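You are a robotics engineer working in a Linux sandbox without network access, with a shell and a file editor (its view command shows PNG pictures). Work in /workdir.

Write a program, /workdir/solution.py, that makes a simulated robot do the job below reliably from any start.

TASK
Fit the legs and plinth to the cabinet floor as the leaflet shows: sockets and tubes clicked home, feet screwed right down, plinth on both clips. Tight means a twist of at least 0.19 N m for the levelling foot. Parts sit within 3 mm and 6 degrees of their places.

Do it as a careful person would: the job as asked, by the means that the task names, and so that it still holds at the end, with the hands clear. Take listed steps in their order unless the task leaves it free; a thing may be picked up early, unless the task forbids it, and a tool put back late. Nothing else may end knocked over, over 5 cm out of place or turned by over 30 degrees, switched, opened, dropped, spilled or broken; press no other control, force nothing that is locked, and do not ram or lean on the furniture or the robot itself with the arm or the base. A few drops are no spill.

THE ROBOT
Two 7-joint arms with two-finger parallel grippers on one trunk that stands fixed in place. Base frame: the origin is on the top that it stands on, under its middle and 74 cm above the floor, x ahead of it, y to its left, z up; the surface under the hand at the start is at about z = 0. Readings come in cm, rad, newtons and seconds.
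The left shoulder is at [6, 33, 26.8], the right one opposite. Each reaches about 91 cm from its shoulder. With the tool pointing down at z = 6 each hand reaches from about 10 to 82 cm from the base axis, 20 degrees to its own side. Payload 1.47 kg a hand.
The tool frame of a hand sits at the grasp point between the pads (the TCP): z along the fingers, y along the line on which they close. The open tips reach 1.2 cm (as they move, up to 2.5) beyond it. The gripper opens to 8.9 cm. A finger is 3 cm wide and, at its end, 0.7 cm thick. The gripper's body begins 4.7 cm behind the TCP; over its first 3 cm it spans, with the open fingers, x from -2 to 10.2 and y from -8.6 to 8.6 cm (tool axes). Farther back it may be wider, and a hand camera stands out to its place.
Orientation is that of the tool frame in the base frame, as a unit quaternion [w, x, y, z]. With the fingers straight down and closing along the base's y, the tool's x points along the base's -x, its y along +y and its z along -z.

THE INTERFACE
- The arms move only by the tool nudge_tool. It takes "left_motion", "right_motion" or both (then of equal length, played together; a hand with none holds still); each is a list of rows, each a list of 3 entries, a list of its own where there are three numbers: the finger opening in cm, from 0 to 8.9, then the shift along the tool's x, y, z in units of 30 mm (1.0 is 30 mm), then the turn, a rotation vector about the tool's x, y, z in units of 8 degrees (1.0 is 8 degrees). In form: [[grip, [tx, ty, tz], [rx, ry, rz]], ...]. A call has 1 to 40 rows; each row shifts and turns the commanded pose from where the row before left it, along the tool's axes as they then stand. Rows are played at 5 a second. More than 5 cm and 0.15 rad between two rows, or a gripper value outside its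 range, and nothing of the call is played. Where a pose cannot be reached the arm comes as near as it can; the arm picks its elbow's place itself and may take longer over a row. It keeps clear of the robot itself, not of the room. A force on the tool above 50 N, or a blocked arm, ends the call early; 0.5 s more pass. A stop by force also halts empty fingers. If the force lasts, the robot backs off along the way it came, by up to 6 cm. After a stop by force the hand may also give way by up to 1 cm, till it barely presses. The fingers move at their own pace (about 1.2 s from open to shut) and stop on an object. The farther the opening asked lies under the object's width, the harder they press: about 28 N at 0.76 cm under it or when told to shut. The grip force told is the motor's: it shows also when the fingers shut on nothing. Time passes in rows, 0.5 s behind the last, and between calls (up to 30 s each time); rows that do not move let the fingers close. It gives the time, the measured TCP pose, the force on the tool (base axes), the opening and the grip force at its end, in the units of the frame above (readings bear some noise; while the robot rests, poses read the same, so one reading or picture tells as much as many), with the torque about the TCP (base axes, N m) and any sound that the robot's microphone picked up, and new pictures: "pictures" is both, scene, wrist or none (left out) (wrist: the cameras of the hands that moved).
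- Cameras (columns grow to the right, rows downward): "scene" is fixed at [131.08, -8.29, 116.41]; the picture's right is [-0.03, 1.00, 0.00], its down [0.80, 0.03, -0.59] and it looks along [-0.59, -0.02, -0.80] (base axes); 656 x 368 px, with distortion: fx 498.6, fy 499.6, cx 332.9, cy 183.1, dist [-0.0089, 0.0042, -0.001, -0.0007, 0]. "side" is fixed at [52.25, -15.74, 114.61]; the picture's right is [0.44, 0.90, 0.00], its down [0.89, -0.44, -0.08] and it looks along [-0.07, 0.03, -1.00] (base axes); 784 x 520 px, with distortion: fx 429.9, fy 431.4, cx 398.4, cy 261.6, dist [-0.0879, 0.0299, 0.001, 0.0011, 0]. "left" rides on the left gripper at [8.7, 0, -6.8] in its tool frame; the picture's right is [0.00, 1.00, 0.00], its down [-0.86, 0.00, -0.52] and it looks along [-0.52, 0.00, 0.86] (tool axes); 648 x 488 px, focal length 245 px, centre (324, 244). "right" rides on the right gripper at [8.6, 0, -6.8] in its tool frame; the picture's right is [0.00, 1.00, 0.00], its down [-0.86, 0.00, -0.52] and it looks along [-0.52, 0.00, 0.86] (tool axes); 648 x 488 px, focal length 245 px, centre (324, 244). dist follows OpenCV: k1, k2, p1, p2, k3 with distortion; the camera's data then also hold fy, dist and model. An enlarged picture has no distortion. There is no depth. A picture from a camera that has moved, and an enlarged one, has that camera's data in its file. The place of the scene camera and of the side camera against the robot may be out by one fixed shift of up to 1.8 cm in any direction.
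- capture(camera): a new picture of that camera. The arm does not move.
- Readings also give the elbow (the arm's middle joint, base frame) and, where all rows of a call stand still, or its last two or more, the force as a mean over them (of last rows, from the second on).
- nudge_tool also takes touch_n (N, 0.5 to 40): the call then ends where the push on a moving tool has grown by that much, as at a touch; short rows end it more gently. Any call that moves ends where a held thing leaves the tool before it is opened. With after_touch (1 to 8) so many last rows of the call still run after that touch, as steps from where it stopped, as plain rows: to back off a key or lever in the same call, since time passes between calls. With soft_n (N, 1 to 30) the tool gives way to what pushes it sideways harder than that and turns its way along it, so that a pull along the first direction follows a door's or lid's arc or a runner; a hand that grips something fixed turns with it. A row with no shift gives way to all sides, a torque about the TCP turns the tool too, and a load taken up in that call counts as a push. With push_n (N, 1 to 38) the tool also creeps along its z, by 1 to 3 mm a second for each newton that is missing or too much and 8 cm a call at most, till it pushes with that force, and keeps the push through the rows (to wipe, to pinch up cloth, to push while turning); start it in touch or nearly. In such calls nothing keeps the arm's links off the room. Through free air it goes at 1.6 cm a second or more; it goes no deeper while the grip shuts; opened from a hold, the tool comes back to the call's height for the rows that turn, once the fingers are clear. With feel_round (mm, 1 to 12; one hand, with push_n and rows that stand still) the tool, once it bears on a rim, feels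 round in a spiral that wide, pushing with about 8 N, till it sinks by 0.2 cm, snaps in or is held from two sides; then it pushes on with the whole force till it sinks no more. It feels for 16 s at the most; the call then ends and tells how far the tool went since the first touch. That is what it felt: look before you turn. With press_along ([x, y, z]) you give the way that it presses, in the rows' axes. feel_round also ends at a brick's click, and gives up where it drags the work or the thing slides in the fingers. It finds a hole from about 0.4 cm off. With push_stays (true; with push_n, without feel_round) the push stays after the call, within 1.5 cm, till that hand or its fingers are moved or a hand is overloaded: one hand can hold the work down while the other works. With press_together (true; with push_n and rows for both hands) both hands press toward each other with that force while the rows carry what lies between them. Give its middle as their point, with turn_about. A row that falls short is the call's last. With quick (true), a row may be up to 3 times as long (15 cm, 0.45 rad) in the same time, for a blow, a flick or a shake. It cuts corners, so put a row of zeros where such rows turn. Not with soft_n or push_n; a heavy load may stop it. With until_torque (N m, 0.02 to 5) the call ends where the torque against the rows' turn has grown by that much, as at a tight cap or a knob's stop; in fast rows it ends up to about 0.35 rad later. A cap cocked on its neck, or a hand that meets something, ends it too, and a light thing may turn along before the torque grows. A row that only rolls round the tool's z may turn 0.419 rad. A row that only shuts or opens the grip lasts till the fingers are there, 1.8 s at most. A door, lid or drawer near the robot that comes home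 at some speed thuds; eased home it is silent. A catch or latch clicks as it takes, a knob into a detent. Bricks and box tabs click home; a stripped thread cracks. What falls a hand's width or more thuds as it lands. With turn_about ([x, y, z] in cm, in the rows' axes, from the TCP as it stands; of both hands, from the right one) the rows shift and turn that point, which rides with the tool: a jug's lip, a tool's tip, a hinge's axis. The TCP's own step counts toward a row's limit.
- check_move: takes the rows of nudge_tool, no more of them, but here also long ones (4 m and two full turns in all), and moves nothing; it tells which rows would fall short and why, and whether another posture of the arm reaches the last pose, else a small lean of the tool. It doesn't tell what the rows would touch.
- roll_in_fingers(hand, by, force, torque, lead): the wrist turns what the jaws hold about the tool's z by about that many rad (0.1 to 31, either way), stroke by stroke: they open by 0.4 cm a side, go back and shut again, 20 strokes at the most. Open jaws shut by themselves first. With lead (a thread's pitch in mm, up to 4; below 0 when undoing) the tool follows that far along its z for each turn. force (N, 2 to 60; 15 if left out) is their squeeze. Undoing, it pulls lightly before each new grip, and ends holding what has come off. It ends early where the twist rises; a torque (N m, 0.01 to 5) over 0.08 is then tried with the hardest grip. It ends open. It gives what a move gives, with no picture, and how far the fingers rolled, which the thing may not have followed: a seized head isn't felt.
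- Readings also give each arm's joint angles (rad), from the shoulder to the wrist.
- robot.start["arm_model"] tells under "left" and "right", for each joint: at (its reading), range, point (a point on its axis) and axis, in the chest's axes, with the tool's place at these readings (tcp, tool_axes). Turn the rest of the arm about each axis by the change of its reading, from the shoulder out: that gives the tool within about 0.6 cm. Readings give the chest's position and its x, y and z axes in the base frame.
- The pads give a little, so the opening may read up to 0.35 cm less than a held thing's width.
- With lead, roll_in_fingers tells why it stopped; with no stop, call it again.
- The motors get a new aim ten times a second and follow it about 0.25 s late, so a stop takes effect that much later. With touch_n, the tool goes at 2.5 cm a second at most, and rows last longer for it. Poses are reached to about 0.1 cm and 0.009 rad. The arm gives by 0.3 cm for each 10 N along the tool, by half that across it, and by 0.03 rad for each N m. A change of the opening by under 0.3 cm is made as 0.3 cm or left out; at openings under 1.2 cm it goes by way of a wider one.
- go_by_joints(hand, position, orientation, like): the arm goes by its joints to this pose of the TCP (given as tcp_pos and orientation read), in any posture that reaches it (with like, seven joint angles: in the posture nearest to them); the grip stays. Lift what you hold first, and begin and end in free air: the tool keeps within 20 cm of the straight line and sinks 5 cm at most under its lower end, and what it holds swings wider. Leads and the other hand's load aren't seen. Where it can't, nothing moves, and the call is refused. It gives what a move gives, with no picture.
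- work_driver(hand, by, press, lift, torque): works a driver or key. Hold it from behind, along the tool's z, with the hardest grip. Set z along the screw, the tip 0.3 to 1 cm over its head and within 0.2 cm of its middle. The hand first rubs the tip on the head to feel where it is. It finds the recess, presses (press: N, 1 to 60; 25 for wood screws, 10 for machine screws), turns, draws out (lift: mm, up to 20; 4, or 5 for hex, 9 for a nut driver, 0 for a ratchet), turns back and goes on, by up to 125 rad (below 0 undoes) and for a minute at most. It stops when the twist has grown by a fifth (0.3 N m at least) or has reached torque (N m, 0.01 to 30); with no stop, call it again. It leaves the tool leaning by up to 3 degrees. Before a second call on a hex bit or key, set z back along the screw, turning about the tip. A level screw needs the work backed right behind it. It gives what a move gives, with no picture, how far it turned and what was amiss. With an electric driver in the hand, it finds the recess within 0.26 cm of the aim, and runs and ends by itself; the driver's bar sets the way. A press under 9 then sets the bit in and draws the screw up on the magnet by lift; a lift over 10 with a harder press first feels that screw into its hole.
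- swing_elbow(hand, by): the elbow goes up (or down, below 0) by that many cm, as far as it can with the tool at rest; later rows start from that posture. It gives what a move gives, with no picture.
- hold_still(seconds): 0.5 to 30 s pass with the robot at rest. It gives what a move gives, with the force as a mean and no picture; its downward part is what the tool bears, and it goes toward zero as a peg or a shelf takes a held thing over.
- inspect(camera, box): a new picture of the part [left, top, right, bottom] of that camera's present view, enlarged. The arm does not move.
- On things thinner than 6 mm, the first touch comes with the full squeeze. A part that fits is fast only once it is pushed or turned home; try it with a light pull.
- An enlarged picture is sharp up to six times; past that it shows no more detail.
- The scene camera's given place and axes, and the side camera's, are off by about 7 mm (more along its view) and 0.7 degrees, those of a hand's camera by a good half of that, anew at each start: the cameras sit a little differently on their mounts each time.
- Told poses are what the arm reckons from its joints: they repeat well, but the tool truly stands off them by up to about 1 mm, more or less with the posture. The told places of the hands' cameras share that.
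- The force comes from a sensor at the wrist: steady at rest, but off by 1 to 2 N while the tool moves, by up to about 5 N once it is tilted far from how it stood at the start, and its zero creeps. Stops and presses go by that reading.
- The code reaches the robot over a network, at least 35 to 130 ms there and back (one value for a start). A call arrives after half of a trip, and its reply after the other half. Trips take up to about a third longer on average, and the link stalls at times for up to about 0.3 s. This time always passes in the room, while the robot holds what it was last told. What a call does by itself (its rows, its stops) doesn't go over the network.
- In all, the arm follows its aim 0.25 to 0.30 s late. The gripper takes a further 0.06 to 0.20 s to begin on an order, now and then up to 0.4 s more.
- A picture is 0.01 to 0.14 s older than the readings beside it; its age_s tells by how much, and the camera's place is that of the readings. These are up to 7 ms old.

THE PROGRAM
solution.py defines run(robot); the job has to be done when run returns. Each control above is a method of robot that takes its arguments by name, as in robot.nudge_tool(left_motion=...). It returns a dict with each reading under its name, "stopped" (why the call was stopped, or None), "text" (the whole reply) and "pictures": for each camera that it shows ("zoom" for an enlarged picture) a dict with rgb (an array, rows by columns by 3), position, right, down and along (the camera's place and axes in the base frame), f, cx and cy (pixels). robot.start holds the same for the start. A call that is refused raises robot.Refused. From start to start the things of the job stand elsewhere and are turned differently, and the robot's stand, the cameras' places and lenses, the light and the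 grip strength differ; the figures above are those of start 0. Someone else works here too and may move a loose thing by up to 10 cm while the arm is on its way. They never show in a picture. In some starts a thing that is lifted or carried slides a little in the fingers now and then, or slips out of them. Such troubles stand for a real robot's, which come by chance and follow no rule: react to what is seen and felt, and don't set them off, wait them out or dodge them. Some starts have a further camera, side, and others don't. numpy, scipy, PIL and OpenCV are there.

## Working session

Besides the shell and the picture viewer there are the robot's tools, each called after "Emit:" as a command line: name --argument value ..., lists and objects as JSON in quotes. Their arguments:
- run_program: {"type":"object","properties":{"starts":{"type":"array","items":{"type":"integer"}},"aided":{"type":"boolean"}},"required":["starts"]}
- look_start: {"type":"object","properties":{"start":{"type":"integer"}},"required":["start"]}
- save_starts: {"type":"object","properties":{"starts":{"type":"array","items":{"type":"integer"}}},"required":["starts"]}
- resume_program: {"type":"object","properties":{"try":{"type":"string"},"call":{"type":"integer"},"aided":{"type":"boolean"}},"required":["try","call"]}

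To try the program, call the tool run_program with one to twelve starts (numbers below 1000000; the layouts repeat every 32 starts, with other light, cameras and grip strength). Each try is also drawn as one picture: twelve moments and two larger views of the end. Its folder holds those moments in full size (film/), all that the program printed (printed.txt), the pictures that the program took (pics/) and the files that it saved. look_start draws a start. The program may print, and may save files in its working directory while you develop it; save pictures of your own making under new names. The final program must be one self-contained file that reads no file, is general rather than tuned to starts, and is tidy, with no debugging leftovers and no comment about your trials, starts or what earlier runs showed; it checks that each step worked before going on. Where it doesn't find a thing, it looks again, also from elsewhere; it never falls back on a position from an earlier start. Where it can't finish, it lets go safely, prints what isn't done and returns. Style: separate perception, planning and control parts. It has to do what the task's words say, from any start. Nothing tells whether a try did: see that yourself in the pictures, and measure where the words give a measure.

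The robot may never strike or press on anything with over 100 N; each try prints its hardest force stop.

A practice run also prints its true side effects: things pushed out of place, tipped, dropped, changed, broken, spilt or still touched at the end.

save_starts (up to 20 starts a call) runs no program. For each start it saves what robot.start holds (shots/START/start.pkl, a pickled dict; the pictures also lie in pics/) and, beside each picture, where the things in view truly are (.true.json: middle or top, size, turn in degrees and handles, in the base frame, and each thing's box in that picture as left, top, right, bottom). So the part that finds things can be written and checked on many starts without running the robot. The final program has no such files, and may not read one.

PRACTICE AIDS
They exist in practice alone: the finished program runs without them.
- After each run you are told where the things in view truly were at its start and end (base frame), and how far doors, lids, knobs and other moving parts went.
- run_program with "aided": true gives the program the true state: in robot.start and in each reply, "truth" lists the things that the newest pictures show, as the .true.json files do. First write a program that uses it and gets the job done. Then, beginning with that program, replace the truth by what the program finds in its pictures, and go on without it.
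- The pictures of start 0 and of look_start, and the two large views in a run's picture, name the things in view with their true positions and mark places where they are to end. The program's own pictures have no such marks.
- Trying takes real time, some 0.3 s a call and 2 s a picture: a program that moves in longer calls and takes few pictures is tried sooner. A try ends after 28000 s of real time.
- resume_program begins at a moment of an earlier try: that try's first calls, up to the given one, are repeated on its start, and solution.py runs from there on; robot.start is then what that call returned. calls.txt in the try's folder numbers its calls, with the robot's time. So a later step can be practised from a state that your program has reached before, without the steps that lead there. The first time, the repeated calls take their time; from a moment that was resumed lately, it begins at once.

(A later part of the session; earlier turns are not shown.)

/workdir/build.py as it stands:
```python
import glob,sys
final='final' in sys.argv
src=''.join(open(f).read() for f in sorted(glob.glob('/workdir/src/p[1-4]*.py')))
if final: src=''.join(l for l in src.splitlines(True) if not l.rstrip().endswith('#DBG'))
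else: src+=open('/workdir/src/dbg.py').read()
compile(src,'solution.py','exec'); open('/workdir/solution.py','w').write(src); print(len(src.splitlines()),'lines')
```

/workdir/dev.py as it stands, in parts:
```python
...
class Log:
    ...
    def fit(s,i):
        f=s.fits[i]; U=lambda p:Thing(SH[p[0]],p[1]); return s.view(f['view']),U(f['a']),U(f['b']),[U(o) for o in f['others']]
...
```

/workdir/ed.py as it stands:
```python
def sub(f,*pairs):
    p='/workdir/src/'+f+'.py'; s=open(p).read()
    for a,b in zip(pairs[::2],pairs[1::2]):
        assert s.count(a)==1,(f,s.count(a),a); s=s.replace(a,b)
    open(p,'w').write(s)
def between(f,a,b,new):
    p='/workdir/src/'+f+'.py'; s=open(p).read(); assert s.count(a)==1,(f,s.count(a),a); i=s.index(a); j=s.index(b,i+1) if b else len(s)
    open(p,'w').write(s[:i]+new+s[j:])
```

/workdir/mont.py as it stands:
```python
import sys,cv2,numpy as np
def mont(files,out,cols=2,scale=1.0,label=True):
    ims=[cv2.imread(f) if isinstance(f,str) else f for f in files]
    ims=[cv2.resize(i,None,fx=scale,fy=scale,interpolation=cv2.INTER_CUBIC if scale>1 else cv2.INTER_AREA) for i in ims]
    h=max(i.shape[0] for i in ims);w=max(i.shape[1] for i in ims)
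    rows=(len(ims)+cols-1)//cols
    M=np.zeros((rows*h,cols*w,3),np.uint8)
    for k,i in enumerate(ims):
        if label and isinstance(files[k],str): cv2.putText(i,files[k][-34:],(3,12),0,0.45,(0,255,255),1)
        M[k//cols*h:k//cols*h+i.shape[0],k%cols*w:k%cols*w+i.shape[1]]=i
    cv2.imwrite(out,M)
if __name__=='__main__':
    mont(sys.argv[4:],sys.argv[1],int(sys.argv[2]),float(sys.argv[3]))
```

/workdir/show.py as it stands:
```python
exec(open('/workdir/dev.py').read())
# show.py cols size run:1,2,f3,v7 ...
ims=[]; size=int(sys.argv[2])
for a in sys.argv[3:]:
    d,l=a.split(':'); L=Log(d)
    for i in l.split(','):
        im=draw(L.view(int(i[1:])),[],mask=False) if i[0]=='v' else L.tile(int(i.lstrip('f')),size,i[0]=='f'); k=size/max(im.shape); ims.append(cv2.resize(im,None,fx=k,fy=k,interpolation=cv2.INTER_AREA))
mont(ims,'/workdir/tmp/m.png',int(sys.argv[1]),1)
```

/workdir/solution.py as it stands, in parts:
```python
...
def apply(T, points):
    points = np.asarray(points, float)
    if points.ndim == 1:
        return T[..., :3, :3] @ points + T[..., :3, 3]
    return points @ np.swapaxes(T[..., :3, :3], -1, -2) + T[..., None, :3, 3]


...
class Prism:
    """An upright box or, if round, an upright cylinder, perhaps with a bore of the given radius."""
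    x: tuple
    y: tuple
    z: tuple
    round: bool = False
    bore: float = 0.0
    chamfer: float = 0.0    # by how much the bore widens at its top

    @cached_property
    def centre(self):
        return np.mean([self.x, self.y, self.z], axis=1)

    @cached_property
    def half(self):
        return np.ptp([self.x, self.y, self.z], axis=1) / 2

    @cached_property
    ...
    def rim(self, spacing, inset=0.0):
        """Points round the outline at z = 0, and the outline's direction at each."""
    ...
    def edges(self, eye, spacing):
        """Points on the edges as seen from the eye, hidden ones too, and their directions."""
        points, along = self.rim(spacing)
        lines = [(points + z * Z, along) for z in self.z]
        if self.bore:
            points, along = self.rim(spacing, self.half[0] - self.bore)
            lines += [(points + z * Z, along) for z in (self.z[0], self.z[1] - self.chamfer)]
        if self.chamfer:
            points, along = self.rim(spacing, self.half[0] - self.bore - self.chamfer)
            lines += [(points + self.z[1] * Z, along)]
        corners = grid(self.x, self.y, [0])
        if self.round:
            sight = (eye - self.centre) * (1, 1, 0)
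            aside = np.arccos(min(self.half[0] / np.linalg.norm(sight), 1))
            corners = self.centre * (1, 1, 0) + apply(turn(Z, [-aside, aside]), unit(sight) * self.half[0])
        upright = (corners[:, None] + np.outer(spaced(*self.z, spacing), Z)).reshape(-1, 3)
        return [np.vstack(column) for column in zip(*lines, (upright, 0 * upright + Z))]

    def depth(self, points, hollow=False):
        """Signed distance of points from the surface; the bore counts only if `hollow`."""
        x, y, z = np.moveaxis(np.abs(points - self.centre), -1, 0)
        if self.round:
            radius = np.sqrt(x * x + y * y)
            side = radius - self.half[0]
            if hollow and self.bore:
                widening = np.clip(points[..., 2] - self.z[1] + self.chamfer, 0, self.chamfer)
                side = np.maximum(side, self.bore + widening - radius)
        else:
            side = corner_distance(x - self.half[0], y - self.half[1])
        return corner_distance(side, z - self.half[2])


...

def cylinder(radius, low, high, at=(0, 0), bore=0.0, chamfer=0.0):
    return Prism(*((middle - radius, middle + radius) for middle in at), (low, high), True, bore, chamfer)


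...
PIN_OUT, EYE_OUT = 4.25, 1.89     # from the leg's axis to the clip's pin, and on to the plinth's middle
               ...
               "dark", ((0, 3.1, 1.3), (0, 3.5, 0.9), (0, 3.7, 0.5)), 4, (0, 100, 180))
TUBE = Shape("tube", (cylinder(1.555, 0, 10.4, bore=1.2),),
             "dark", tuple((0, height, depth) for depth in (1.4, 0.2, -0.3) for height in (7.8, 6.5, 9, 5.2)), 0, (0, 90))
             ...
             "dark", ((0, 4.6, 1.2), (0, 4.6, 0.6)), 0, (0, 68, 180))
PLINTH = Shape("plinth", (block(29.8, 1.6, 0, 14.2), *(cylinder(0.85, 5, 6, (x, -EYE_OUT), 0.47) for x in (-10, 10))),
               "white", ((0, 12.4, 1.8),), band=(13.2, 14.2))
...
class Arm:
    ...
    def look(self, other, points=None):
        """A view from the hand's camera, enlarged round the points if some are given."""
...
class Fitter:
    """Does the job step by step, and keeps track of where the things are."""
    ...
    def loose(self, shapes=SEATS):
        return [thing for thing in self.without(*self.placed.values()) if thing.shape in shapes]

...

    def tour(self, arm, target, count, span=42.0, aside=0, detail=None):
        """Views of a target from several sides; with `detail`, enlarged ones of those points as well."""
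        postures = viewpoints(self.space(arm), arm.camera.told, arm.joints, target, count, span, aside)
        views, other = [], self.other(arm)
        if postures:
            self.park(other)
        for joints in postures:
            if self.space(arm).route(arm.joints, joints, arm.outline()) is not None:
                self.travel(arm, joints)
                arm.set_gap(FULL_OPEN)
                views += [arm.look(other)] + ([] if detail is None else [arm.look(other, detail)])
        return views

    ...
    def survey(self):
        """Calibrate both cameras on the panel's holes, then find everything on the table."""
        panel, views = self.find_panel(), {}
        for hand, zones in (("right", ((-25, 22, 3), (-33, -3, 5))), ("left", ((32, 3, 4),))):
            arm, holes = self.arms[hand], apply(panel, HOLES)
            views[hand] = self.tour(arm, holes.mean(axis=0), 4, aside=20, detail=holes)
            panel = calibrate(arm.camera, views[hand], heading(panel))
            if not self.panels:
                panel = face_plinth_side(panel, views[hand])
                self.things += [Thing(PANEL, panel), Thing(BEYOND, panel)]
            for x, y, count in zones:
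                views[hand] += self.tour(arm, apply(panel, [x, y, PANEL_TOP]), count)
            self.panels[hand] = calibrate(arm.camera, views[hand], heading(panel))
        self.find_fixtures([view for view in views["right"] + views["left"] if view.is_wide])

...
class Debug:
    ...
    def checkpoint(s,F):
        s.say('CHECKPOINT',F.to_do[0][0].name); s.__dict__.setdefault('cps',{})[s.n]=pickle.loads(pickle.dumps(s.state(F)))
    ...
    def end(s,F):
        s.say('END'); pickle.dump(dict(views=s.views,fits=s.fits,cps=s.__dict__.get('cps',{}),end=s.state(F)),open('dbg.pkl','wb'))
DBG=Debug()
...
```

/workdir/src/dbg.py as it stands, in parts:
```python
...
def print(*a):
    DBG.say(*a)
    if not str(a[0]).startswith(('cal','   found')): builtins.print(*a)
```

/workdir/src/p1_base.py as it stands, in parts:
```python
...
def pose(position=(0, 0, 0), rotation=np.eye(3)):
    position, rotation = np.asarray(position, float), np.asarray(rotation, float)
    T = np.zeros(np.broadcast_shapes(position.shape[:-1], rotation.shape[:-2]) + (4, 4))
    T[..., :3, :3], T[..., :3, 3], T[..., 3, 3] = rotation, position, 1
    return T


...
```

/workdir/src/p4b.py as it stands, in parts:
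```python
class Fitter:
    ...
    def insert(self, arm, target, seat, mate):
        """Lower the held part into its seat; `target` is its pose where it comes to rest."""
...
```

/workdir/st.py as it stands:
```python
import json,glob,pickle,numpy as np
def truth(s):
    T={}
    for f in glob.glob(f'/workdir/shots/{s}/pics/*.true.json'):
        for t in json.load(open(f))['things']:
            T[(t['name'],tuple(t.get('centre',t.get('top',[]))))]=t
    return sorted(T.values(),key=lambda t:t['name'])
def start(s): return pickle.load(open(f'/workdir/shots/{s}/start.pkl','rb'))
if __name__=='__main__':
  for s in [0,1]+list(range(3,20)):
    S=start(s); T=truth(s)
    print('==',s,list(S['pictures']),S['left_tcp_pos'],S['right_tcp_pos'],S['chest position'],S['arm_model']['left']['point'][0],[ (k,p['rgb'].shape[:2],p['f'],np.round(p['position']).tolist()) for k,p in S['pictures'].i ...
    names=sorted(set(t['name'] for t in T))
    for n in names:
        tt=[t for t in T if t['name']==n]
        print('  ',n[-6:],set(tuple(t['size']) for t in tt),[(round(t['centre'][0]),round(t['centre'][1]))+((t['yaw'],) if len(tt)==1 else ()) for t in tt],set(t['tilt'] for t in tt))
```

```bash
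cd /workdir && cat > lg.sh <<'E'
#!/bin/bash
# lg.sh run from-pattern
awk -v p="$2" '$0~p{f=1} f' /workdir/runs/$1/dbg.txt | grep -v 'held thing left the tool\|heard: snap\|  in [0-9]' | sed 's/  */ /g; s/\[ /[/g; s/ \]/]/g' | cut -c1-${3:-170}
E
chmod +x lg.sh; for s in 0 1 13; do echo == $s; grep -h ' press\|enter' runs/011_start$s/dbg.txt | head -8 | cut -d' ' -f3- | tr '\n' ';'; echo; ./lg.sh 011_start$s 'CHECKPOINT tube' | head -32; done
```

```text
== 0
 enter 1.02 True; press 1 -0.97 -1.11 [1.4, 0.8, 34.8] [0.06 0.1 ]; enter 1.03 True; press 1 -0.96 -1.15 [1.1, 1.5, 34.9] [0.09 0.21]; enter 1.02 False; press 1 -0.95 -1.07 [-0.3, -0.8, 35.0] [ 0.18 -0.11]; enter 0.96 False; press 1 -0.94 -1.1 [1.1, -2.5, 33.9] [-0.05 -0.12];
147 t226 CHECKPOINT tube
147 t226 take tube [78.1 -23.4 1.5] right ((0, 7.8, -0.3), '1.00 1.16') [31. 60.]
152 t235 pre #16 0.76 [0.01 0.16 0.] [0. 0. -1.2] true[0.13 -0.08 -0.05] tilt 90
159 t246 held #17 0.85 [-0.09 0.01 0.15] [-0. -0. 0.] true[0.09 0.01 -0.05] tilt 0
159 t246 mate #18 0.79 [-0.07 -0.07 0.13] [0. 0. 0.] true[0.05 0.05 0.05] tilt 0
163 t252 enter 3.95 False
171 t266 press 1 -0.98 -1.14 [0.1, 3.0, 33.3] [-0.03 0.17]
174 t268 seat #19 0.84 [0.02 0.1 0.13] [0. 0. 0.] true[-0.14 -0.05 -0.13] tilt 0
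174 t268 CHECKPOINT tube
174 t268 take tube [60.1 -22.4 1.5] right ((0, 7.8, 0.2), '0.50 1.50') [31. 60.]
177 t273 pre #20 0.74 [-0.1 -0.03 0.] [-0. 0. -0.2] true[0.19 -0.09 -0.05] tilt 90
183 t284 held #21 0.49 [-0.99 0.14 -0.16] [-0. -21.3 -0.] true[0.19 -0.12 1.12] tilt 163
183 t284 mate #22 0.03 [0.04 0.02 0.06] [0. 0. 0.] true[-0.05 0.01 0.05] tilt 0
187 t289 enter 4.76 True
188 t306 > nudge_tool the right tool went since the first touch: [-0.25, -0.04, -0.07]
190 t308 held #23 0.56 [-0.8 -0.07 -0.35] [0. -21.2 -0.] true[0.18 0.08 0.9] tilt 162
190 t308 mate #24 0.05 [0.17 0.15 0.3] [0. 0. 0.] true[0.22 -0.14 0.05] tilt 0
194 t313 enter 4.78 True
195 t330 > nudge_tool the right tool went since the first touch: [-0.1, 0.01, -0.01]
197 t331 held #25 0.51 [-1. -0.05 -0.09] [-0. -23.3 0.] true[0.36 0.04 1.22] tilt 162
197 t331 mate #26 0.05 [0.09 -0. 0.15] [0. 0. 0.] true[0.06 0.03 0.05] tilt 0
201 t336 enter 4.8 True
202 t353 > nudge_tool the right tool went since the first touch: [-0.07, 0.01, -0.01]
203 t355 Trying again: the tube does not go into its place.
203 t355 END
== 1
 enter 1.7 True; press 1 -0.95 -1.17 [-0.2, -0.9, 35.7] [ 0.03 -0.25]; enter 1.03 True; press 1 -0.94 -1.1 [-0.4, -0.9, 36.1] [ 0.04 -0.24]; enter 1.03 True; press 1 -0.94 -1.07 [0.5, 1.0, 36.4] [ 0.19 -0.13]; enter 1.65 True; press 1 -0.93 -1.1 [-1.6, 2.3, 39.9] [0.05 0.  ];
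148 t230 CHECKPOINT tube
148 t230 take tube [69.2 -23.5 5.2] right ((0, 7.8, 1.4), '1.00 1.50') [0. 0.]
152 t238 pre #16 0.78 [0.06 0.05 0.] [0. 0. 0.] true[-0.11 0. 0.] tilt 0
158 t248 held #17 0.78 [-0. -0. 0.05] [-0. -0.5 0.] true[-0.03 0.01 0.05] tilt 1
158 t248 mate #18 0.76 [0.08 -0.11 0.] [0. 0. 0.] true[0. 0.02 0.05] tilt 0
162 t253 enter 4.08 False
169 t264 press 1 -0.9 -1.08 [0.1, 0.0, 35.7] [0.27 0.03]
172 t266 seat #19 0.83 [0.01 0.38 0.2] [0. 0. 0.] true[-0.09 -0.24 -0.2] tilt 0
172 t266 CHECKPOINT tube
172 t266 take tube [71.2 -16.7 5.2] right ((0, 7.8, 1.4), '1.00 1.50') [0. 0.]
175 t271 pre #20 0.72 [0.09 0.07 0.] [0. 0. 0.] true[-0.09 0.06 0.] tilt 0
181 t279 held #21 0.84 [0.16 0.04 -0.08] [0. -2.9 0.] true[-0.17 -0.19 -0.1] tilt 0
181 t279 mate #22 0.81 [0.04 -0.11 0.] [0. 0. 0.] true[0. 0.02 0.05] tilt 0
185 t285 enter 4.02 False
192 t296 press 1 -0.88 -1.05 [-1.7, 0.7, 36.8] [0.08 0.07]
195 t298 seat #23 0.66 [0.08 0.32 -0.25] [0. 0. 0.] true[-0.16 -0.19 0.25] tilt 0
195 t298 CHECKPOINT tube
195 t298 take tube [60.6 -19.7 1.5] right ((0, 5.2, 0.2), '0.55 1.33') [30. 60.]
198 t302 pre #24 0.69 [0.06 0.02 0.] [-0. 0. -0.3] true[-0.01 -0.05 -0.05] tilt 90
205 t314 held #25 0.68 [-0.12 -0.03 0.07] [-0. -0.1 0.] true[-0. 0.04 -0.03] tilt 179
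205 t314 mate #26 0.94 [0.11 0.01 0.19] [0. 0. 0.] true[0.09 0.1 0.05] tilt 0
209 t320 enter 4.07 False
217 t334 press 0 -1.03 -1.06 [0.5, 0.3, 35.9] [0.2 0.03]
221 t341 Trying again: the tube did not click.
224 t348 press 0 -1.02 -1.11 [3.5, 3.1, 30.4] [0.14 0.12]
227 t354 Trying again: the tube did not click.
230 t360 press 0 -1.0 -1.06 [-1.7, -0.1, 37.1] [0.06 0.07]
233 t366 Trying again: the tube did not click.
236 t372 press 0 -1.01 -1.05 [-1.1, 0.2, 36.8] [0.07 0.15]
239 t378 Trying again: the tube did not click.
242 t384 press 0 -1.01 -1.05 [-1.0, 0.5, 36.5] [0.13 0.13]
245 t390 Trying again: the tube did not click.
== 13
 enter 1.03 True; press 1 -0.96 -1.09 [2.2, 0.2, 35.0] [0.06 0.08]; enter 0.99 False; press 1 -0.91 -1.08 [0.0, 0.7, 37.0] [ 0.15 -0.09]; enter 1.62 True; press 1 -0.91 -1.11 [2.2, -1.2, 32.9] [ 0.06 -0.  ]; enter 1.29 True; press 1 -0.96 -1.2 [-2.4, -0.3, 38.6] [0.08 0.13];
151 t255 CHECKPOINT tube
151 t255 take tube [61.2 -24. 1.5] right ((0, 9, 0.2), '0.71 1.50') [30. 60.]
154 t261 pre #16 0.82 [-0.09 -0.02 0.] [0. -0. 0.4] true[-0.02 0.04 -0.05] tilt 90
161 t273 held #17 0.94 [0.28 -0.01 -0.48] [0. 8.2 0.] true[0.09 0.04 -0.03] tilt 8
161 t273 mate #18 0.82 [-0.02 -0.07 0.03] [0. 0. 0.] true[0.05 0. 0.05] tilt 0
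165 t278 enter 5.01 True
166 t295 > nudge_tool the right tool went since the first touch: [-0.15, 0.01, -0.07]
168 t296 held #19 0.87 [0.27 0.01 -0.71] [0. 11.8 0.] true[0.02 -0.01 -0.12] tilt 10
168 t296 mate #20 0.83 [-0.05 -0.1 0.08] [0. 0. 0.] true[0.1 -0.04 0.05] tilt 0
172 t301 enter 4.96 True
173 t318 > nudge_tool the right tool went since the first touch: [-0.13, -0.05, -0.07]
175 t320 held #21 0.86 [0.19 0.04 -0.82] [0. 13.8 -0.] true[0.05 0.01 -0.11] tilt 11
175 t320 mate #22 0.83 [-0.02 -0.14 0.04] [0. 0. 0.] true[0.04 0.04 0.05] tilt 0
179 t325 enter 4.89 True
180 t342 > nudge_tool the right tool went since the first touch: [-0.2, -0.01, -0.03]
181 t343 Trying again: the tube does not go into its place.
181 t343 END
```

```bash
cd /workdir && awk '$1>=205 && $1<=222' runs/011_start1/dbg.txt | cut -c1-200; python3 show.py 3 520 011_start0:f17,f21,f22 011_start13:f17,f21 011_start1:f25
```

```text
205 t314   held #25 0.68 [-0.12 -0.03  0.07] [-0.  -0.1  0. ] true[-0.    0.04 -0.03] tilt 179
205 t314   mate #26 0.94 [0.11 0.01 0.19] [0. 0. 0.] true[0.09 0.1  0.05] tilt 0
209 t320  enter 4.07 False
210 t321  in 2.54 [-0.9, -0.5, 0.1]
217 t334  press 0 -1.03 -1.06 [0.5, 0.3, 35.9] [0.2  0.03]
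220 t340    > nudge_tool the held thing left the tool 
221 t341 Trying again: the tube did not click.
```

View /workdir/tmp/m.png

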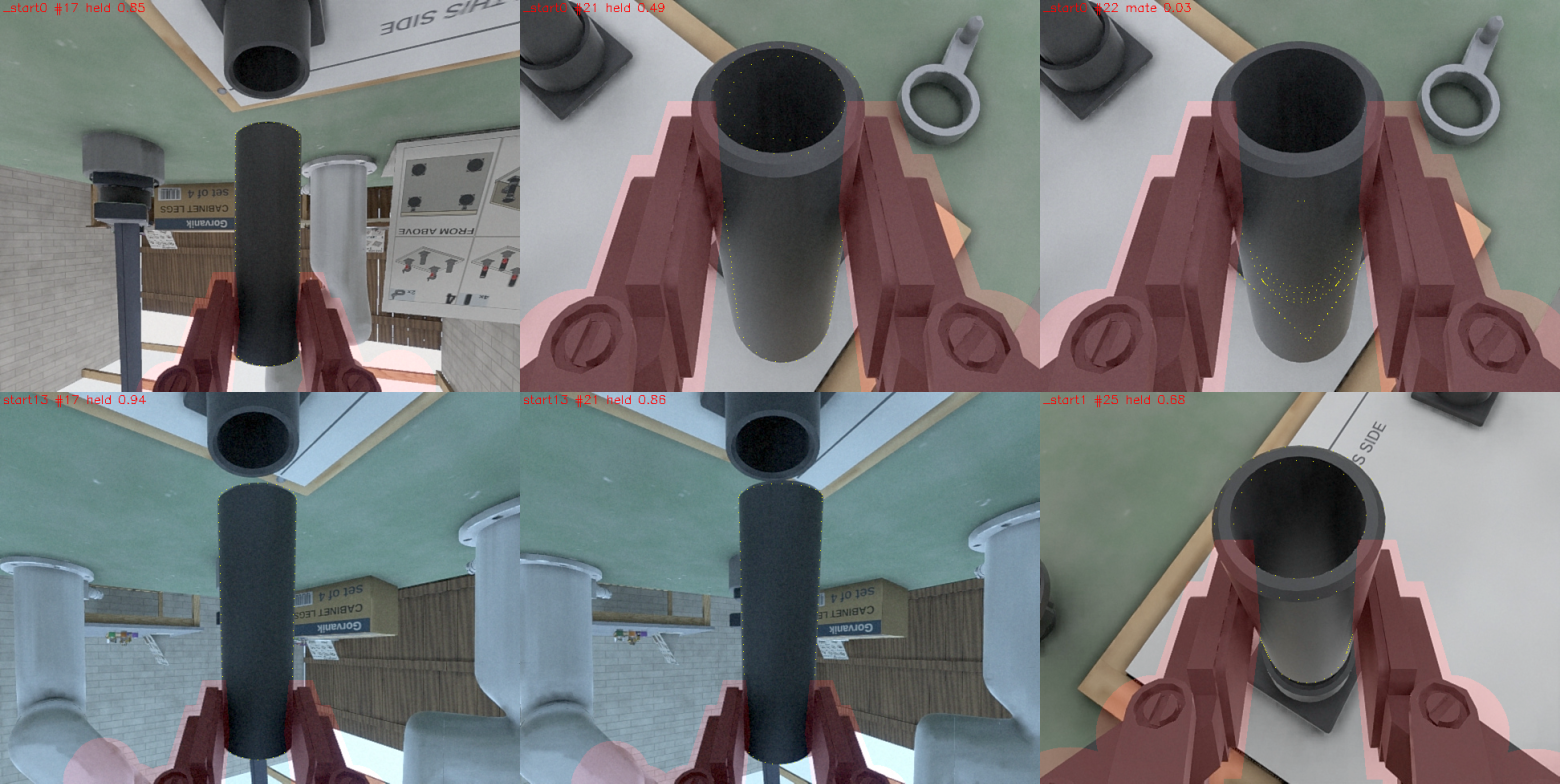

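```bash
cd /workdir && grep -n -i "snap\|tube" runs/00[4-7]_start0/printed.txt | cut -c1-260 | head -50; cat src/e4.py | head -40
```

```text
runs/005_start0/printed.txt:30:push32 t=56.9 [29.22, -8.47, 4.86] F [-5.3, 13.4, 31.5] T [0.3, 0.11, 0.07] gap 3.97 27.9 stop None ['heard: snap']
runs/005_start0/printed.txt:45:push24 t=80.2 [53.91, -12.0, 4.84] F [-11.3, 9.6, 23.6] T [0.26, 0.25, -0.05] gap 3.97 28.0 stop None ['heard: snap']
runs/006_start0/printed.txt:16:push20 t=131.3 [29.19, -8.34, 12.64] F [-1.5, -1.6, 18.7] T [-0.1, 0.06, 0.02] gap 3.07 28.0 stop  ['heard: snap']
runs/006_start0/printed.txt:27:push28 t=150.6 [43.23, -22.61, 4.81] F [-2.9, 0.3, 28.9] T [-0.13, 0.21, -0.05] gap 3.97 28.0 stop  ['heard: snap']
runs/006_start0/printed.txt:53:push36 t=194.2 [43.41, -22.63, 10.23] F [-7.1, -6.6, 22.8] T [-0.22, 0.23, 0.08] gap 3.2 27.7 stop  ['heard: snap']
def run(robot):
    b=Bot(robot); kins(b); print('arm_model' in robot.start)
    try: print(len(open('/workdir/NOTES.md').read()))
    except Exception as e: print(e)
    C=np.array([40.4,-11.2,1.8]); S=[C+rz(np.radians(135))@[u,v,0] for u,v in[(10,6),(-10,6),(10,-9),(-10,-9)]]
    h='right'; b.grip[h]=1.5
    at=np.array([.7071,0,.7071]); end=np.array([.707,0,2.83])+5.2*at
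    def insert(st,yaw,soft):
        R=down(yaw,-45); p=st+[0,0,4.2]-R@end
        goj(b,h,p+[0,0,10],R); b.move(h,p,R,step=2)
        T=min(tr(b,h,'tube'),key=lambda t:np.linalg.norm(t['centre'][:2]-st[:2])); p=b.pose(h)[0]; p[:2]+=st[:2]-T['centre'][:2]
        b.move(h,p,R); b.pic(h,'i%d'%soft)
        b.move(h,p-[0,0,4.5],R,step=.3,touch_n=5); tr(b,h,'tube')
        b.setgrip(h,4.5); b.move(h,b.pose(h)[0]+[0,0,10],R); tr(b,h,'tube')
        goj(b,h,st+[0,0,17],down(135)); b.zoom_at(h,'j%d'%soft,st+[0,0,10.8],7)
        b.move(h,st+[0,0,11],step=1.5); b.setgrip(h,1.5)
        for F in(10,20,28,36):
            try: b.play(h,STILL(1.5,6),push_n=F,**({'soft_n':2} if soft else {})); b.show(h,'push%d'%F)
            except robot.Refused as e: print(e)
        b.setgrip(h,4.5); b.move(h,st+[0,0,20]); tr(b,h,'tube')
    insert(S[0],60,1)
    goj(b,h,S[1]+[0,0,22],down(135)); b.move(h,S[1]+[0,0,3.1],grip=5.5,step=2); b.setgrip(h,2.5)
    for F in(10,20,28,36):
        b.play(h,STILL(2.5,6),push_n=F,soft_n=2); b.show(h,'push%d'%F)
    b.setgrip(h,5.5); b.move(h,S[1]+[0,0,22]); tr(b,h,'socket')
    x,y,yaw=78.2,-23.3,26
    a=rz(np.radians(yaw))@[1,0,0]; R=down(yaw+180,45)
    p=np.array([x,y,1.55])-2.5*a+[0,0,1.5]
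    b.setgrip(h,4.2)
    goj(b,h,p+[0,0,22],R); b.move(h,p+[0,0,2],step=2); b.move(h,p,step=1,touch_n=8); b.setgrip(h,1.5); b.pic(h,'t0'); b.move(h,p+[0,0,22],step=2)
    insert(S[1],45,0)
```

```bash
cd /workdir && sed -n 8,20p runs/006_start0/printed.txt | cut -c1-200; sed -n 38,60p runs/006_start0/printed.txt | cut -c1-200; cat > tmp/a.py <<'E'
exec(open('/workdir/dev.py').read())
L=Log('011_start1')
for t in L.d['views'][-1]['truth']: print(t)
E
python3 tmp/a.py; ls runs/002_start0 | head -40
```

```text
   TRUTH [([29.1, -8.4, 20.0], -121.0, 0, [14.8, 25.2])]
grip t=121.3 [28.27, -9.78, 22.49] F [0.2, 0.3, 0.1] T [-0.04, 0.02, 0.01] gap 4.51 0.0 stop  ['heard: thud']
move [28.27 -9.78 32.49] t=122.5 [28.15, -9.74, 32.56] F [0.0, 0.2, -0.1] T [-0.01, -0.01, 0.0] gap 4.51 0.0 stop  []
   TRUTH [([29.2, -8.3, 7.7], -104.0, 0, [2.5, 12.9])]
goj t=124.4 [-0.03  0.01  0.  ] [ 0.82 -0.41  0.    2.56 -0.    0.99  1.6 ] [-0.03  0.    0.03 -0.    0.01  0.   -0.01] None []
move [29.09 -8.37 12.8 ] t=126.1 [29.19, -8.4, 12.76] F [0.0, 0.2, 0.2] T [-0.03, 0.0, 0.0] gap 4.51 0.1 stop  []
grip t=127.7 [29.18, -8.4, 12.76] F [0.1, 0.1, 0.4] T [-0.03, 0.03, 0.01] gap 3.07 28.3 stop  []
push10 t=129.5 [29.24, -8.26, 12.75] F [-0.4, -0.6, 9.5] T [-0.09, 0.04, 0.01] gap 3.07 27.6 stop  []
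push20 t=131.3 [29.19, -8.34, 12.64] F [-1.5, -1.6, 18.7] T [-0.1, 0.06, 0.02] gap 3.07 28.0 stop  ['heard: snap']
push28 t=133.1 [29.18, -8.34, 12.63] F [0.2, -2.1, 28.9] T [-0.09, 0.01, 0.02] gap 3.07 27.8 stop  []
push36 t=134.9 [29.13, -8.4, 11.24] F [1.3, 3.1, 23.1] T [0.03, -0.01, 0.07] gap 3.07 27.7 stop  []
grip t=136.7 [29.12, -8.43, 11.23] F [0.0, 0.4, 0.1] T [-0.06, 0.0, 0.01] gap 4.51 0.1 stop  []
move [29.09 -8.37 21.8 ] t=137.9 [28.72, -8.9, 20.46] F [0.2, 0.2, -0.1] T [-0.03, 0.04, 0.0] gap 4.51 0.1 stop  []
goj t=174.2 [-0.01  0.05  0.05] [ 0.1  -0.7   0.    2.85  0.99  0.56  1.71] [-0.02  0.    0.02 -0.    0.01  0.01 -0.01] None []
move [ 42.17 -23.58  13.7 ] t=176.0 [42.2, -23.6, 13.69] F [0.0, 0.2, -0.3] T [-0.02, 0.01, 0.01] gap 3.23 28.2 stop  []
   TRUTH [([43.7, -21.9, 11.4], -94.0, 5, [6.1, 16.8]), ([29.0, -8.4, 7.6], -104.0, 0, [2.4, 12.8])]
move [ 41.73 -24.21  13.69] t=176.9 [41.64, -24.19, 13.67] F [0.1, 0.4, -0.1] T [-0.06, 0.02, -0.03] gap 3.23 28.0 stop  []
move [ 41.73 -24.21   9.19] t=178.9 [41.77, -24.24, 12.3] F [0.1, 0.0, -0.1] T [-0.04, 0.02, 0.0] gap 3.23 27.6 stop stopped in row 7 (right hand): the force on the tool changed by as much as was aske
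   TRUTH [([43.3, -22.5, 10.1], -94.0, 5, [4.7, 15.4]), ([29.0, -8.4, 7.6], -104.0, 0, [2.4, 12.8])]
grip t=180.4 [41.78, -24.23, 12.3] F [0.2, 0.2, 0.1] T [-0.03, 0.01, 0.0] gap 4.51 0.0 stop  []
move [ 41.78 -24.23  22.3 ] t=181.6 [41.71, -24.23, 22.33] F [0.1, 0.5, -0.1] T [-0.04, -0.01, -0.01] gap 4.51 0.1 stop  []
   TRUTH [([43.2, -22.5, 7.7], -93.0, 0, [2.5, 12.9]), ([29.0, -8.4, 7.6], -104.0, 0, [2.4, 12.8])]
goj t=183.7 [ 0.05 -0.04  0.05] [ 0.27 -0.23  0.    2.4  -0.    0.97  1.06] [-0.02 -0.    0.02 -0.    0.01  0.   -0.01] None []
move [ 43.23 -22.51  12.8 ] t=185.4 [43.23, -22.49, 12.76] F [-0.1, 0.4, 0.1] T [-0.06, -0.01, 0.01] gap 4.51 0.0 stop  []
grip t=187.0 [43.24, -22.49, 12.77] F [-0.2, 0.4, 0.3] T [-0.06, -0.04, 0.0] gap 3.2 27.5 stop  []
push10 t=188.8 [43.27, -22.47, 12.75] F [-3.3, -0.8, 10.2] T [-0.13, 0.18, 0.0] gap 3.2 27.5 stop  []
push20 t=190.6 [43.36, -22.47, 12.76] F [-6.5, -2.1, 19.7] T [-0.23, 0.4, 0.01] gap 3.2 28.1 stop  []
push28 t=192.4 [43.44, -22.53, 12.31] F [-6.4, -4.8, 25.1] T [-0.37, 0.38, 0.02] gap 3.2 27.6 stop  []
push36 t=194.2 [43.41, -22.63, 10.23] F [-7.1, -6.6, 22.8] T [-0.22, 0.23, 0.08] gap 3.2 27.7 stop  ['heard: snap']
grip t=195.8 [43.39, -22.65, 10.22] F [0.0, 0.3, 0.3] T [-0.05, -0.01, 0.01] gap 4.48 0.1 stop  []
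move [ 43.23 -22.51  21.8 ] t=197.0 [43.04, -22.38, 20.73] F [0.2, 0.1, -0.5] T [-0.01, 0.03, 0.0] gap 4.48 0.1 stop  []
   TRUTH [([43.2, -22.5, 7.6], -93.0, 0, [2.4, 12.8]), ([29.1, -8.4, 7.6], -104.0, 0, [2.4, 12.8])]
{'name': 'plinth clip', 'centre': [33.0, 15.0, 1.9], 'size': [4.0, 6.8, 3.8], 'yaw': 40.0, 'tilt': 0, 'foot_top_z': [0.0, 3.8]}
{'name': 'plinth clip', 'centre': [22.2, 31.1, 1.9], 'size': [4.0, 6.8, 3.8], 'yaw': -130.0, 'tilt': 0, 'foot_top_z': [0.0, 3.8]}
{'name': 'plinth board', 'centre': [72.8, -36.7, 7.5], 'size': [29.8, 3.5, 14.2], 'yaw': 45.0, 'tilt': 0, 'foot_top_z': [0.4, 14.6]}
{'name': 'leg socket', 'centre': [46.7, -18.9, 3.0], 'size': [5.0, 5.0, 4.1], 'yaw': -135.0, 'tilt': 0, 'foot_top_z': [0.9, 5.0]}
{'name': 'leg tube', 'centre': [43.2, 5.8, 7.6], 'size': [3.1, 3.1, 10.4], 'yaw': 142.0, 'tilt': 0, 'foot_top_z': [2.4, 12.8]}
{'name': 'levelling foot', 'centre': [64.0, -33.1, 2.5], 'size': [5.6, 5.6, 4.9], 'yaw': -17.0, 'tilt': 0, 'foot_top_z': [0.0, 4.9]}
{'name': 'leg socket', 'centre': [32.6, -4.8, 3.0], 'size': [5.0, 5.0, 4.1], 'yaw': 45.0, 'tilt': 0, 'foot_top_z': [0.9, 5.0]}
{'name': 'leg tube', 'centre': [79.1, -20.7, 1.5], 'size': [3.1, 3.1, 10.4], 'yaw': 60.0, 'tilt': 90, 'foot_top_z': [0.0, 3.1]}
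{'name': 'levelling foot', 'centre': [40.7, -32.9, 2.5], 'size': [5.6, 5.6, 4.9], 'yaw': -19.0, 'tilt': 0, 'foot_top_z': [0.0, 4.9]}
{'name': 'leg socket', 'centre': [57.3, -8.3, 3.0], 'size': [5.0, 5.0, 4.1], 'yaw': -45.0, 'tilt': 0, 'foot_top_z': [0.9, 5.0]}
{'name': 'leg tube', 'centre': [46.9, -19.1, 13.1], 'size': [3.1, 3.1, 10.4], 'yaw': -15.0, 'tilt': 179, 'foot_top_z': [7.9, 18.3]}
{'name': 'levelling foot', 'centre': [51.9, -27.7, 2.5], 'size': [5.6, 5.6, 4.9], 'yaw': -60.0, 'tilt': 0, 'foot_top_z': [0.0, 4.9]}
{'name': 'leg socket', 'centre': [43.2, 5.8, 3.0], 'size': [5.0, 5.0, 4.1], 'yaw': 135.0, 'tilt': 0, 'foot_top_z': [0.9, 5.0]}
{'name': 'leg tube', 'centre': [32.6, -4.8, 7.6], 'size': [3.1, 3.1, 10.4], 'yaw': -170.0, 'tilt': 0, 'foot_top_z': [2.4, 12.8]}
{'name': 'levelling foot', 'centre': [54.9, -40.9, 2.5], 'size': [5.6, 5.6, 4.9], 'yaw': 118.0, 'tilt': 0, 'foot_top_z': [0.0, 4.9]}
{'name': 'cabinet floor panel', 'centre': [43.9, -7.6, 0.9], 'size': [30.0, 27.0, 1.8], 'yaw': 135.0, 'tilt': 0, 'foot_top_z': [0.0, 1.8]}
calls.txt
film
film.png
leaf0.png
leaf1.png
leaf2.png
leaf3.png
leaf4.png
leaf5.png
pics
printed.txt
solution.py
```

```bash
cd /workdir && ls runs/006_start0 runs/007_start0; grep -n TRUTH runs/007_start0/printed.txt | cut -c1-200 | head; python3 - <<'E'
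import cv2,sys
sys.path.insert(0,'.')
from mont import mont
ims=[cv2.imread('runs/006_start0/j%d.png'%i) for i in (0,1)]+[cv2.imread('runs/002_start0/leaf%d.png'%i) for i in (0,1,2,3)]
mont([cv2.resize(i,None,fx=520/i.shape[1],fy=520/i.shape[1],interpolation=cv2.INTER_AREA) for i in ims],'tmp/m.png',3,1)
E
```

```text
runs/006_start0:
calls.txt
film
film.png
i0.pkl
i0.png
i1.pkl
i1.png
j0.pkl
j0.png
j1.pkl
j1.png
pics
printed.txt
solution.py
t0.pkl
t0.png

runs/007_start0:
calls.txt
f0.pkl
f0.png
f1.pkl
f1.png
film
film.png
k.pkl
k.png
k2.pkl
k2.png
pics
printed.txt
solution.py
9:   TRUTH [([42.2, -23.5, 15.3], 134.0, 0, [13.4, 17.2])]
12:   TRUTH [([42.2, -23.5, 6.9], 134.0, 0, [5.0, 8.8])]
15:   TRUTH [([42.2, -23.5, 6.9], 134.0, 0, [5.0, 8.8])]
28:   TRUTH [([43.3, -22.6, 15.6], 20.0, 0, [13.2, 18.1])]
31:   TRUTH [([43.2, -22.5, 14.8], 20.0, 0, [12.3, 17.2])]
34:   TRUTH [([43.2, -22.5, 14.5], 55.0, 0, [12.1, 17.0])]
39:   TRUTH [([43.2, -22.5, 14.2], 90.0, 0, [11.8, 16.7])]
44:   TRUTH [([43.2, -22.5, 14.0], 125.0, 0, [11.5, 16.4])]
48:   TRUTH [([43.2, -22.5, 13.9], 39.0, 0, [11.4, 16.4])]
53:   TRUTH [([43.2, -22.5, 13.9], 39.0, 0, [11.4, 16.3])]
```

View /workdir/tmp/m.png

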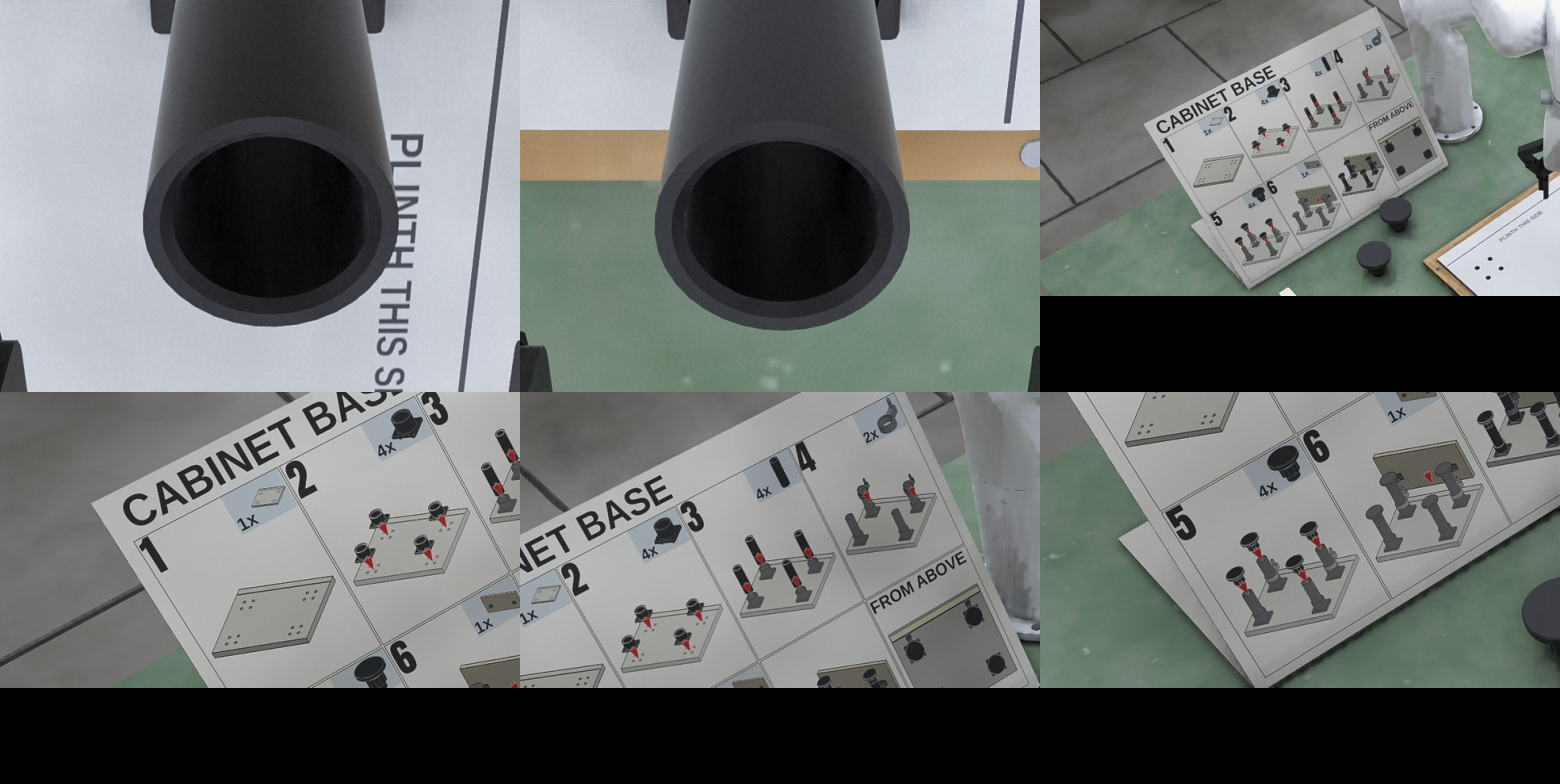

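```bash
cd /workdir
cat > tmp/a.py <<'E'
exec(open('/workdir/dev.py').read())
for s in [0,1]+list(range(3,20)):
    print(s,[(t['tilt'],int(t['yaw'])) for t in st.truth(s) if 'tube' in t['name']], set(t['tilt'] for t in st.truth(s) if 'tube' not in t['name']))
for d,i in (('011_start0',16),('011_start0',20),('011_start1',24),('011_start13',16)):
    L=Log(d); v,a,b,O=L.fit(i); print(d,b.centre,b.pose[:3,2],np.degrees(np.arctan2(b.pose[1,2],b.pose[0,2])))
E
python3 tmp/a.py; cat dims.py
```

```text
0 [(90, -58), (90, 26), (90, -3), (90, 29)] {0}
1 [(0, 112), (90, 60), (90, 21), (0, 144)] {0}
3 [(0, 127), (90, 62), (0, 135), (90, 119)] {0}
4 [(90, 50), (90, 48), (90, -92), (90, -136)] {0}
5 [(0, 127), (90, 57), (90, 57), (90, -106)] {0}
6 [(90, 58), (90, -77), (90, 171), (90, -119)] {0}
7 [(90, 54), (90, -106), (0, 131), (90, 176)] {0}
8 [(90, 54), (90, 135), (0, 139), (0, 144)] {0}
9 [(90, 43), (90, 45), (90, -31), (0, 151)] {0}
10 [(90, 4), (90, -17), (0, 135), (90, -136)] {0, 3}
11 [(90, 115), (90, -175), (90, -120), (90, 165)] {0}
12 [(90, -45), (90, 64), (0, -53), (90, 52)] {0}
13 [(90, 68), (90, 5), (90, 86), (90, 14)] {0}
14 [(90, 42), (90, -40), (90, -113), (90, -3)] {0}
15 [(90, -141), (0, 121), (90, -165), (90, -163)] {0}
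16 [(90, 146), (90, 169), (90, 31), (90, 9)] {0}
17 [(90, -158), (90, -132), (0, 78), (90, -129)] {0}
18 [(90, 52), (90, -45), (0, 141), (0, 119)] {0}
19 [(90, 19), (90, 58), (90, -152), (90, -132)] {0}
011_start0 [ 78.07 -23.22   1.55] [-0.99  0.12 -0.  ] 173.37394877756876
011_start0 [ 60.01 -22.41   1.55] [ 1.   -0.05  0.  ] -2.938101055733511
011_start1 [ 60.71 -19.65   1.55] [0.93 0.36 0.  ] 20.922065566290463
011_start13 [ 61.12 -24.04   1.55] [-0.08 -1.   -0.  ] -94.35349363930051
exec(open('/workdir/dev.py').read())
def fitdims(make,p0,groups,free=None,iters=8,span=.25):
    """groups: list of (pose, views, freedoms)"""
    p=np.array(p0,float); poses=[g[0] for g in groups]
    def pts(p,T,v,counts=None):
        sh=Shape('x',make(*p)); return visible_edges(Thing(sh,T),v,[])
    from scipy.spatial import cKDTree
    for it in range(iters):
        sp=span if it<iters//2 else span*.6
        rowsA=[];rowsb=[]; nf=[len(g[2]) for g in groups]; off=np.r_[0,np.cumsum(nf)]+len(p)
        for gi,(_,V,F) in enumerate(groups):
            th=Thing(Shape('x',make(*p)),poses[gi])
            for v in V:
                c,sh=edge_profiles(th,v,[],F,sp)
                if not len(c): continue
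                pl=ridges(c); miss=pl[np.arange(len(pl)),np.abs(pl).argmin(1)]
                P,A=pts(p,th.pose,v); uv,d=v.project(P); n=unit(v.project(P+.01*A)[0]-uv)[:,::-1]*(1,-1); step=np.maximum(sp*v.focal/d/STEPS,.25)
                J=np.zeros((len(P),off[-1])); J[:,off[gi]:off[gi+1]]=sh
                for k in range(len(p)):
                    q=p.copy(); q[k]+=1e-5; P2=pts(q,th.pose,v)[0]; dd,ii=cKDTree(P2).query(P)
                    J[:,k]=np.where(dd<1e-3,((v.project(P2[ii])[0]-uv)*n).sum(1)/step/1e-5,0)
                rowsA.append(J);rowsb.append(miss)
        J=np.vstack(rowsA);m=np.concatenate(rowsb); w=np.exp(-(m/(8 if it<iters-2 else 4))**2); H=(J.T*w)@J+np.eye(J.shape[1])*2000
        d=np.linalg.solve(H,(J.T*w)@m); p+=d[:len(p)]
        for gi,(_,V,F) in enumerate(groups):
            tw=d[off[gi]:off[gi+1]]@F; c=Thing(Shape('x',make(*p)),poses[gi]).centre
            poses[gi]=pose(c+tw[:3],Rotation.from_rotvec(tw[3:]).as_matrix())@pose(-c)@poses[gi]
    print(np.round(p,3).tolist(),'found',np.mean(np.abs(m)<4).round(2),'sd',np.round(3*np.sqrt(np.diag(np.linalg.inv(H)))[:len(p)],3).tolist())
    return [Thing(Shape('x',make(*p)),T) for T in poses]
```

```bash
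cd /workdir && cat > tmp/e.py <<'E'
import sys; sys.path.insert(0,'/workdir')
from ed import *
sub('p1_base',"    chamfer: float = 0.0    # by how much the bore widens at its top\n","    chamfer: float = 0.0    # by how much the bore widens at its top\n    taper: float = 0.0      # by how much the outside narrows at its bottom\n",
"""        lines = [(points + z * Z, along) for z in self.z]
        if self.bore:
            points, along = self.rim(spacing, self.half[0] - self.bore)
            lines += [(points + z * Z, along) for z in (self.z[0], self.z[1] - self.chamfer)]
        if self.chamfer:
            points, along = self.rim(spacing, self.half[0] - self.bore - self.chamfer)
            lines += [(points + self.z[1] * Z, along)]
""","""        rims = [(0, low + self.taper), (0, high)] + [(self.taper, low)] * bool(self.taper)
        if self.bore:
            rims += [(wall, low), (wall, high - self.chamfer)] + [(wall - self.chamfer, high)] * bool(self.chamfer)
        lines = [(self.rim(spacing, inset)[0] + z * Z, self.rim(spacing, inset)[1]) for inset, z in rims]
""","        points, along = self.rim(spacing)\n","        (low, high), wall = self.z, self.half[0] - self.bore\n",
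"            side = radius - self.half[0]\n","            side = radius - self.half[0]\n            if self.taper:\n                side += np.clip(self.z[0] + self.taper - points[..., 2], 0, self.taper)\n",
"""def cylinder(radius, low, high, at=(0, 0), bore=0.0, chamfer=0.0):
    return Prism(*((middle - radius, middle + radius) for middle in at), (low, high), True, bore, chamfer)""",
"""def cylinder(radius, low, high, at=(0, 0), **finish):
    return Prism(*((middle - radius, middle + radius) for middle in at), (low, high), True, **finish)""",
"(x, -EYE_OUT), 0.47)","(x, -EYE_OUT), bore=0.47)","bore=1.2),","bore=1.2, chamfer=0.18, taper=0.18),")
sub('p4b','''aside=0, detail=None):
        """Views of a target from several sides; with `detail`, enlarged ones of those points as well."""''','''aside=0, details=(None,)):
        """Views of a target from several sides: at each, one enlarged round each set of points in `details`."""''',
"views += [arm.look(other)] + ([] if detail is None else [arm.look(other, detail)])","views += [arm.look(other, points) for points in details]",
"detail=holes)","details=(None, holes))")
E
python3 tmp/e.py && python3 build.py && cat >> solution.py <<'E'

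def run(robot):
    F=Fitter(robot)
    try:
        F.survey(); DBG.checkpoint(F)
        T=F.loose([TUBE]); arm=F.arms['right']
        F.tour(arm,np.mean([t.centre for t in T],axis=0),3,span=28.,details=[apply(t.pose,TUBE.vertices) for t in T])
    finally: DBG.end(F)
E
```

```text
1624 lines
```

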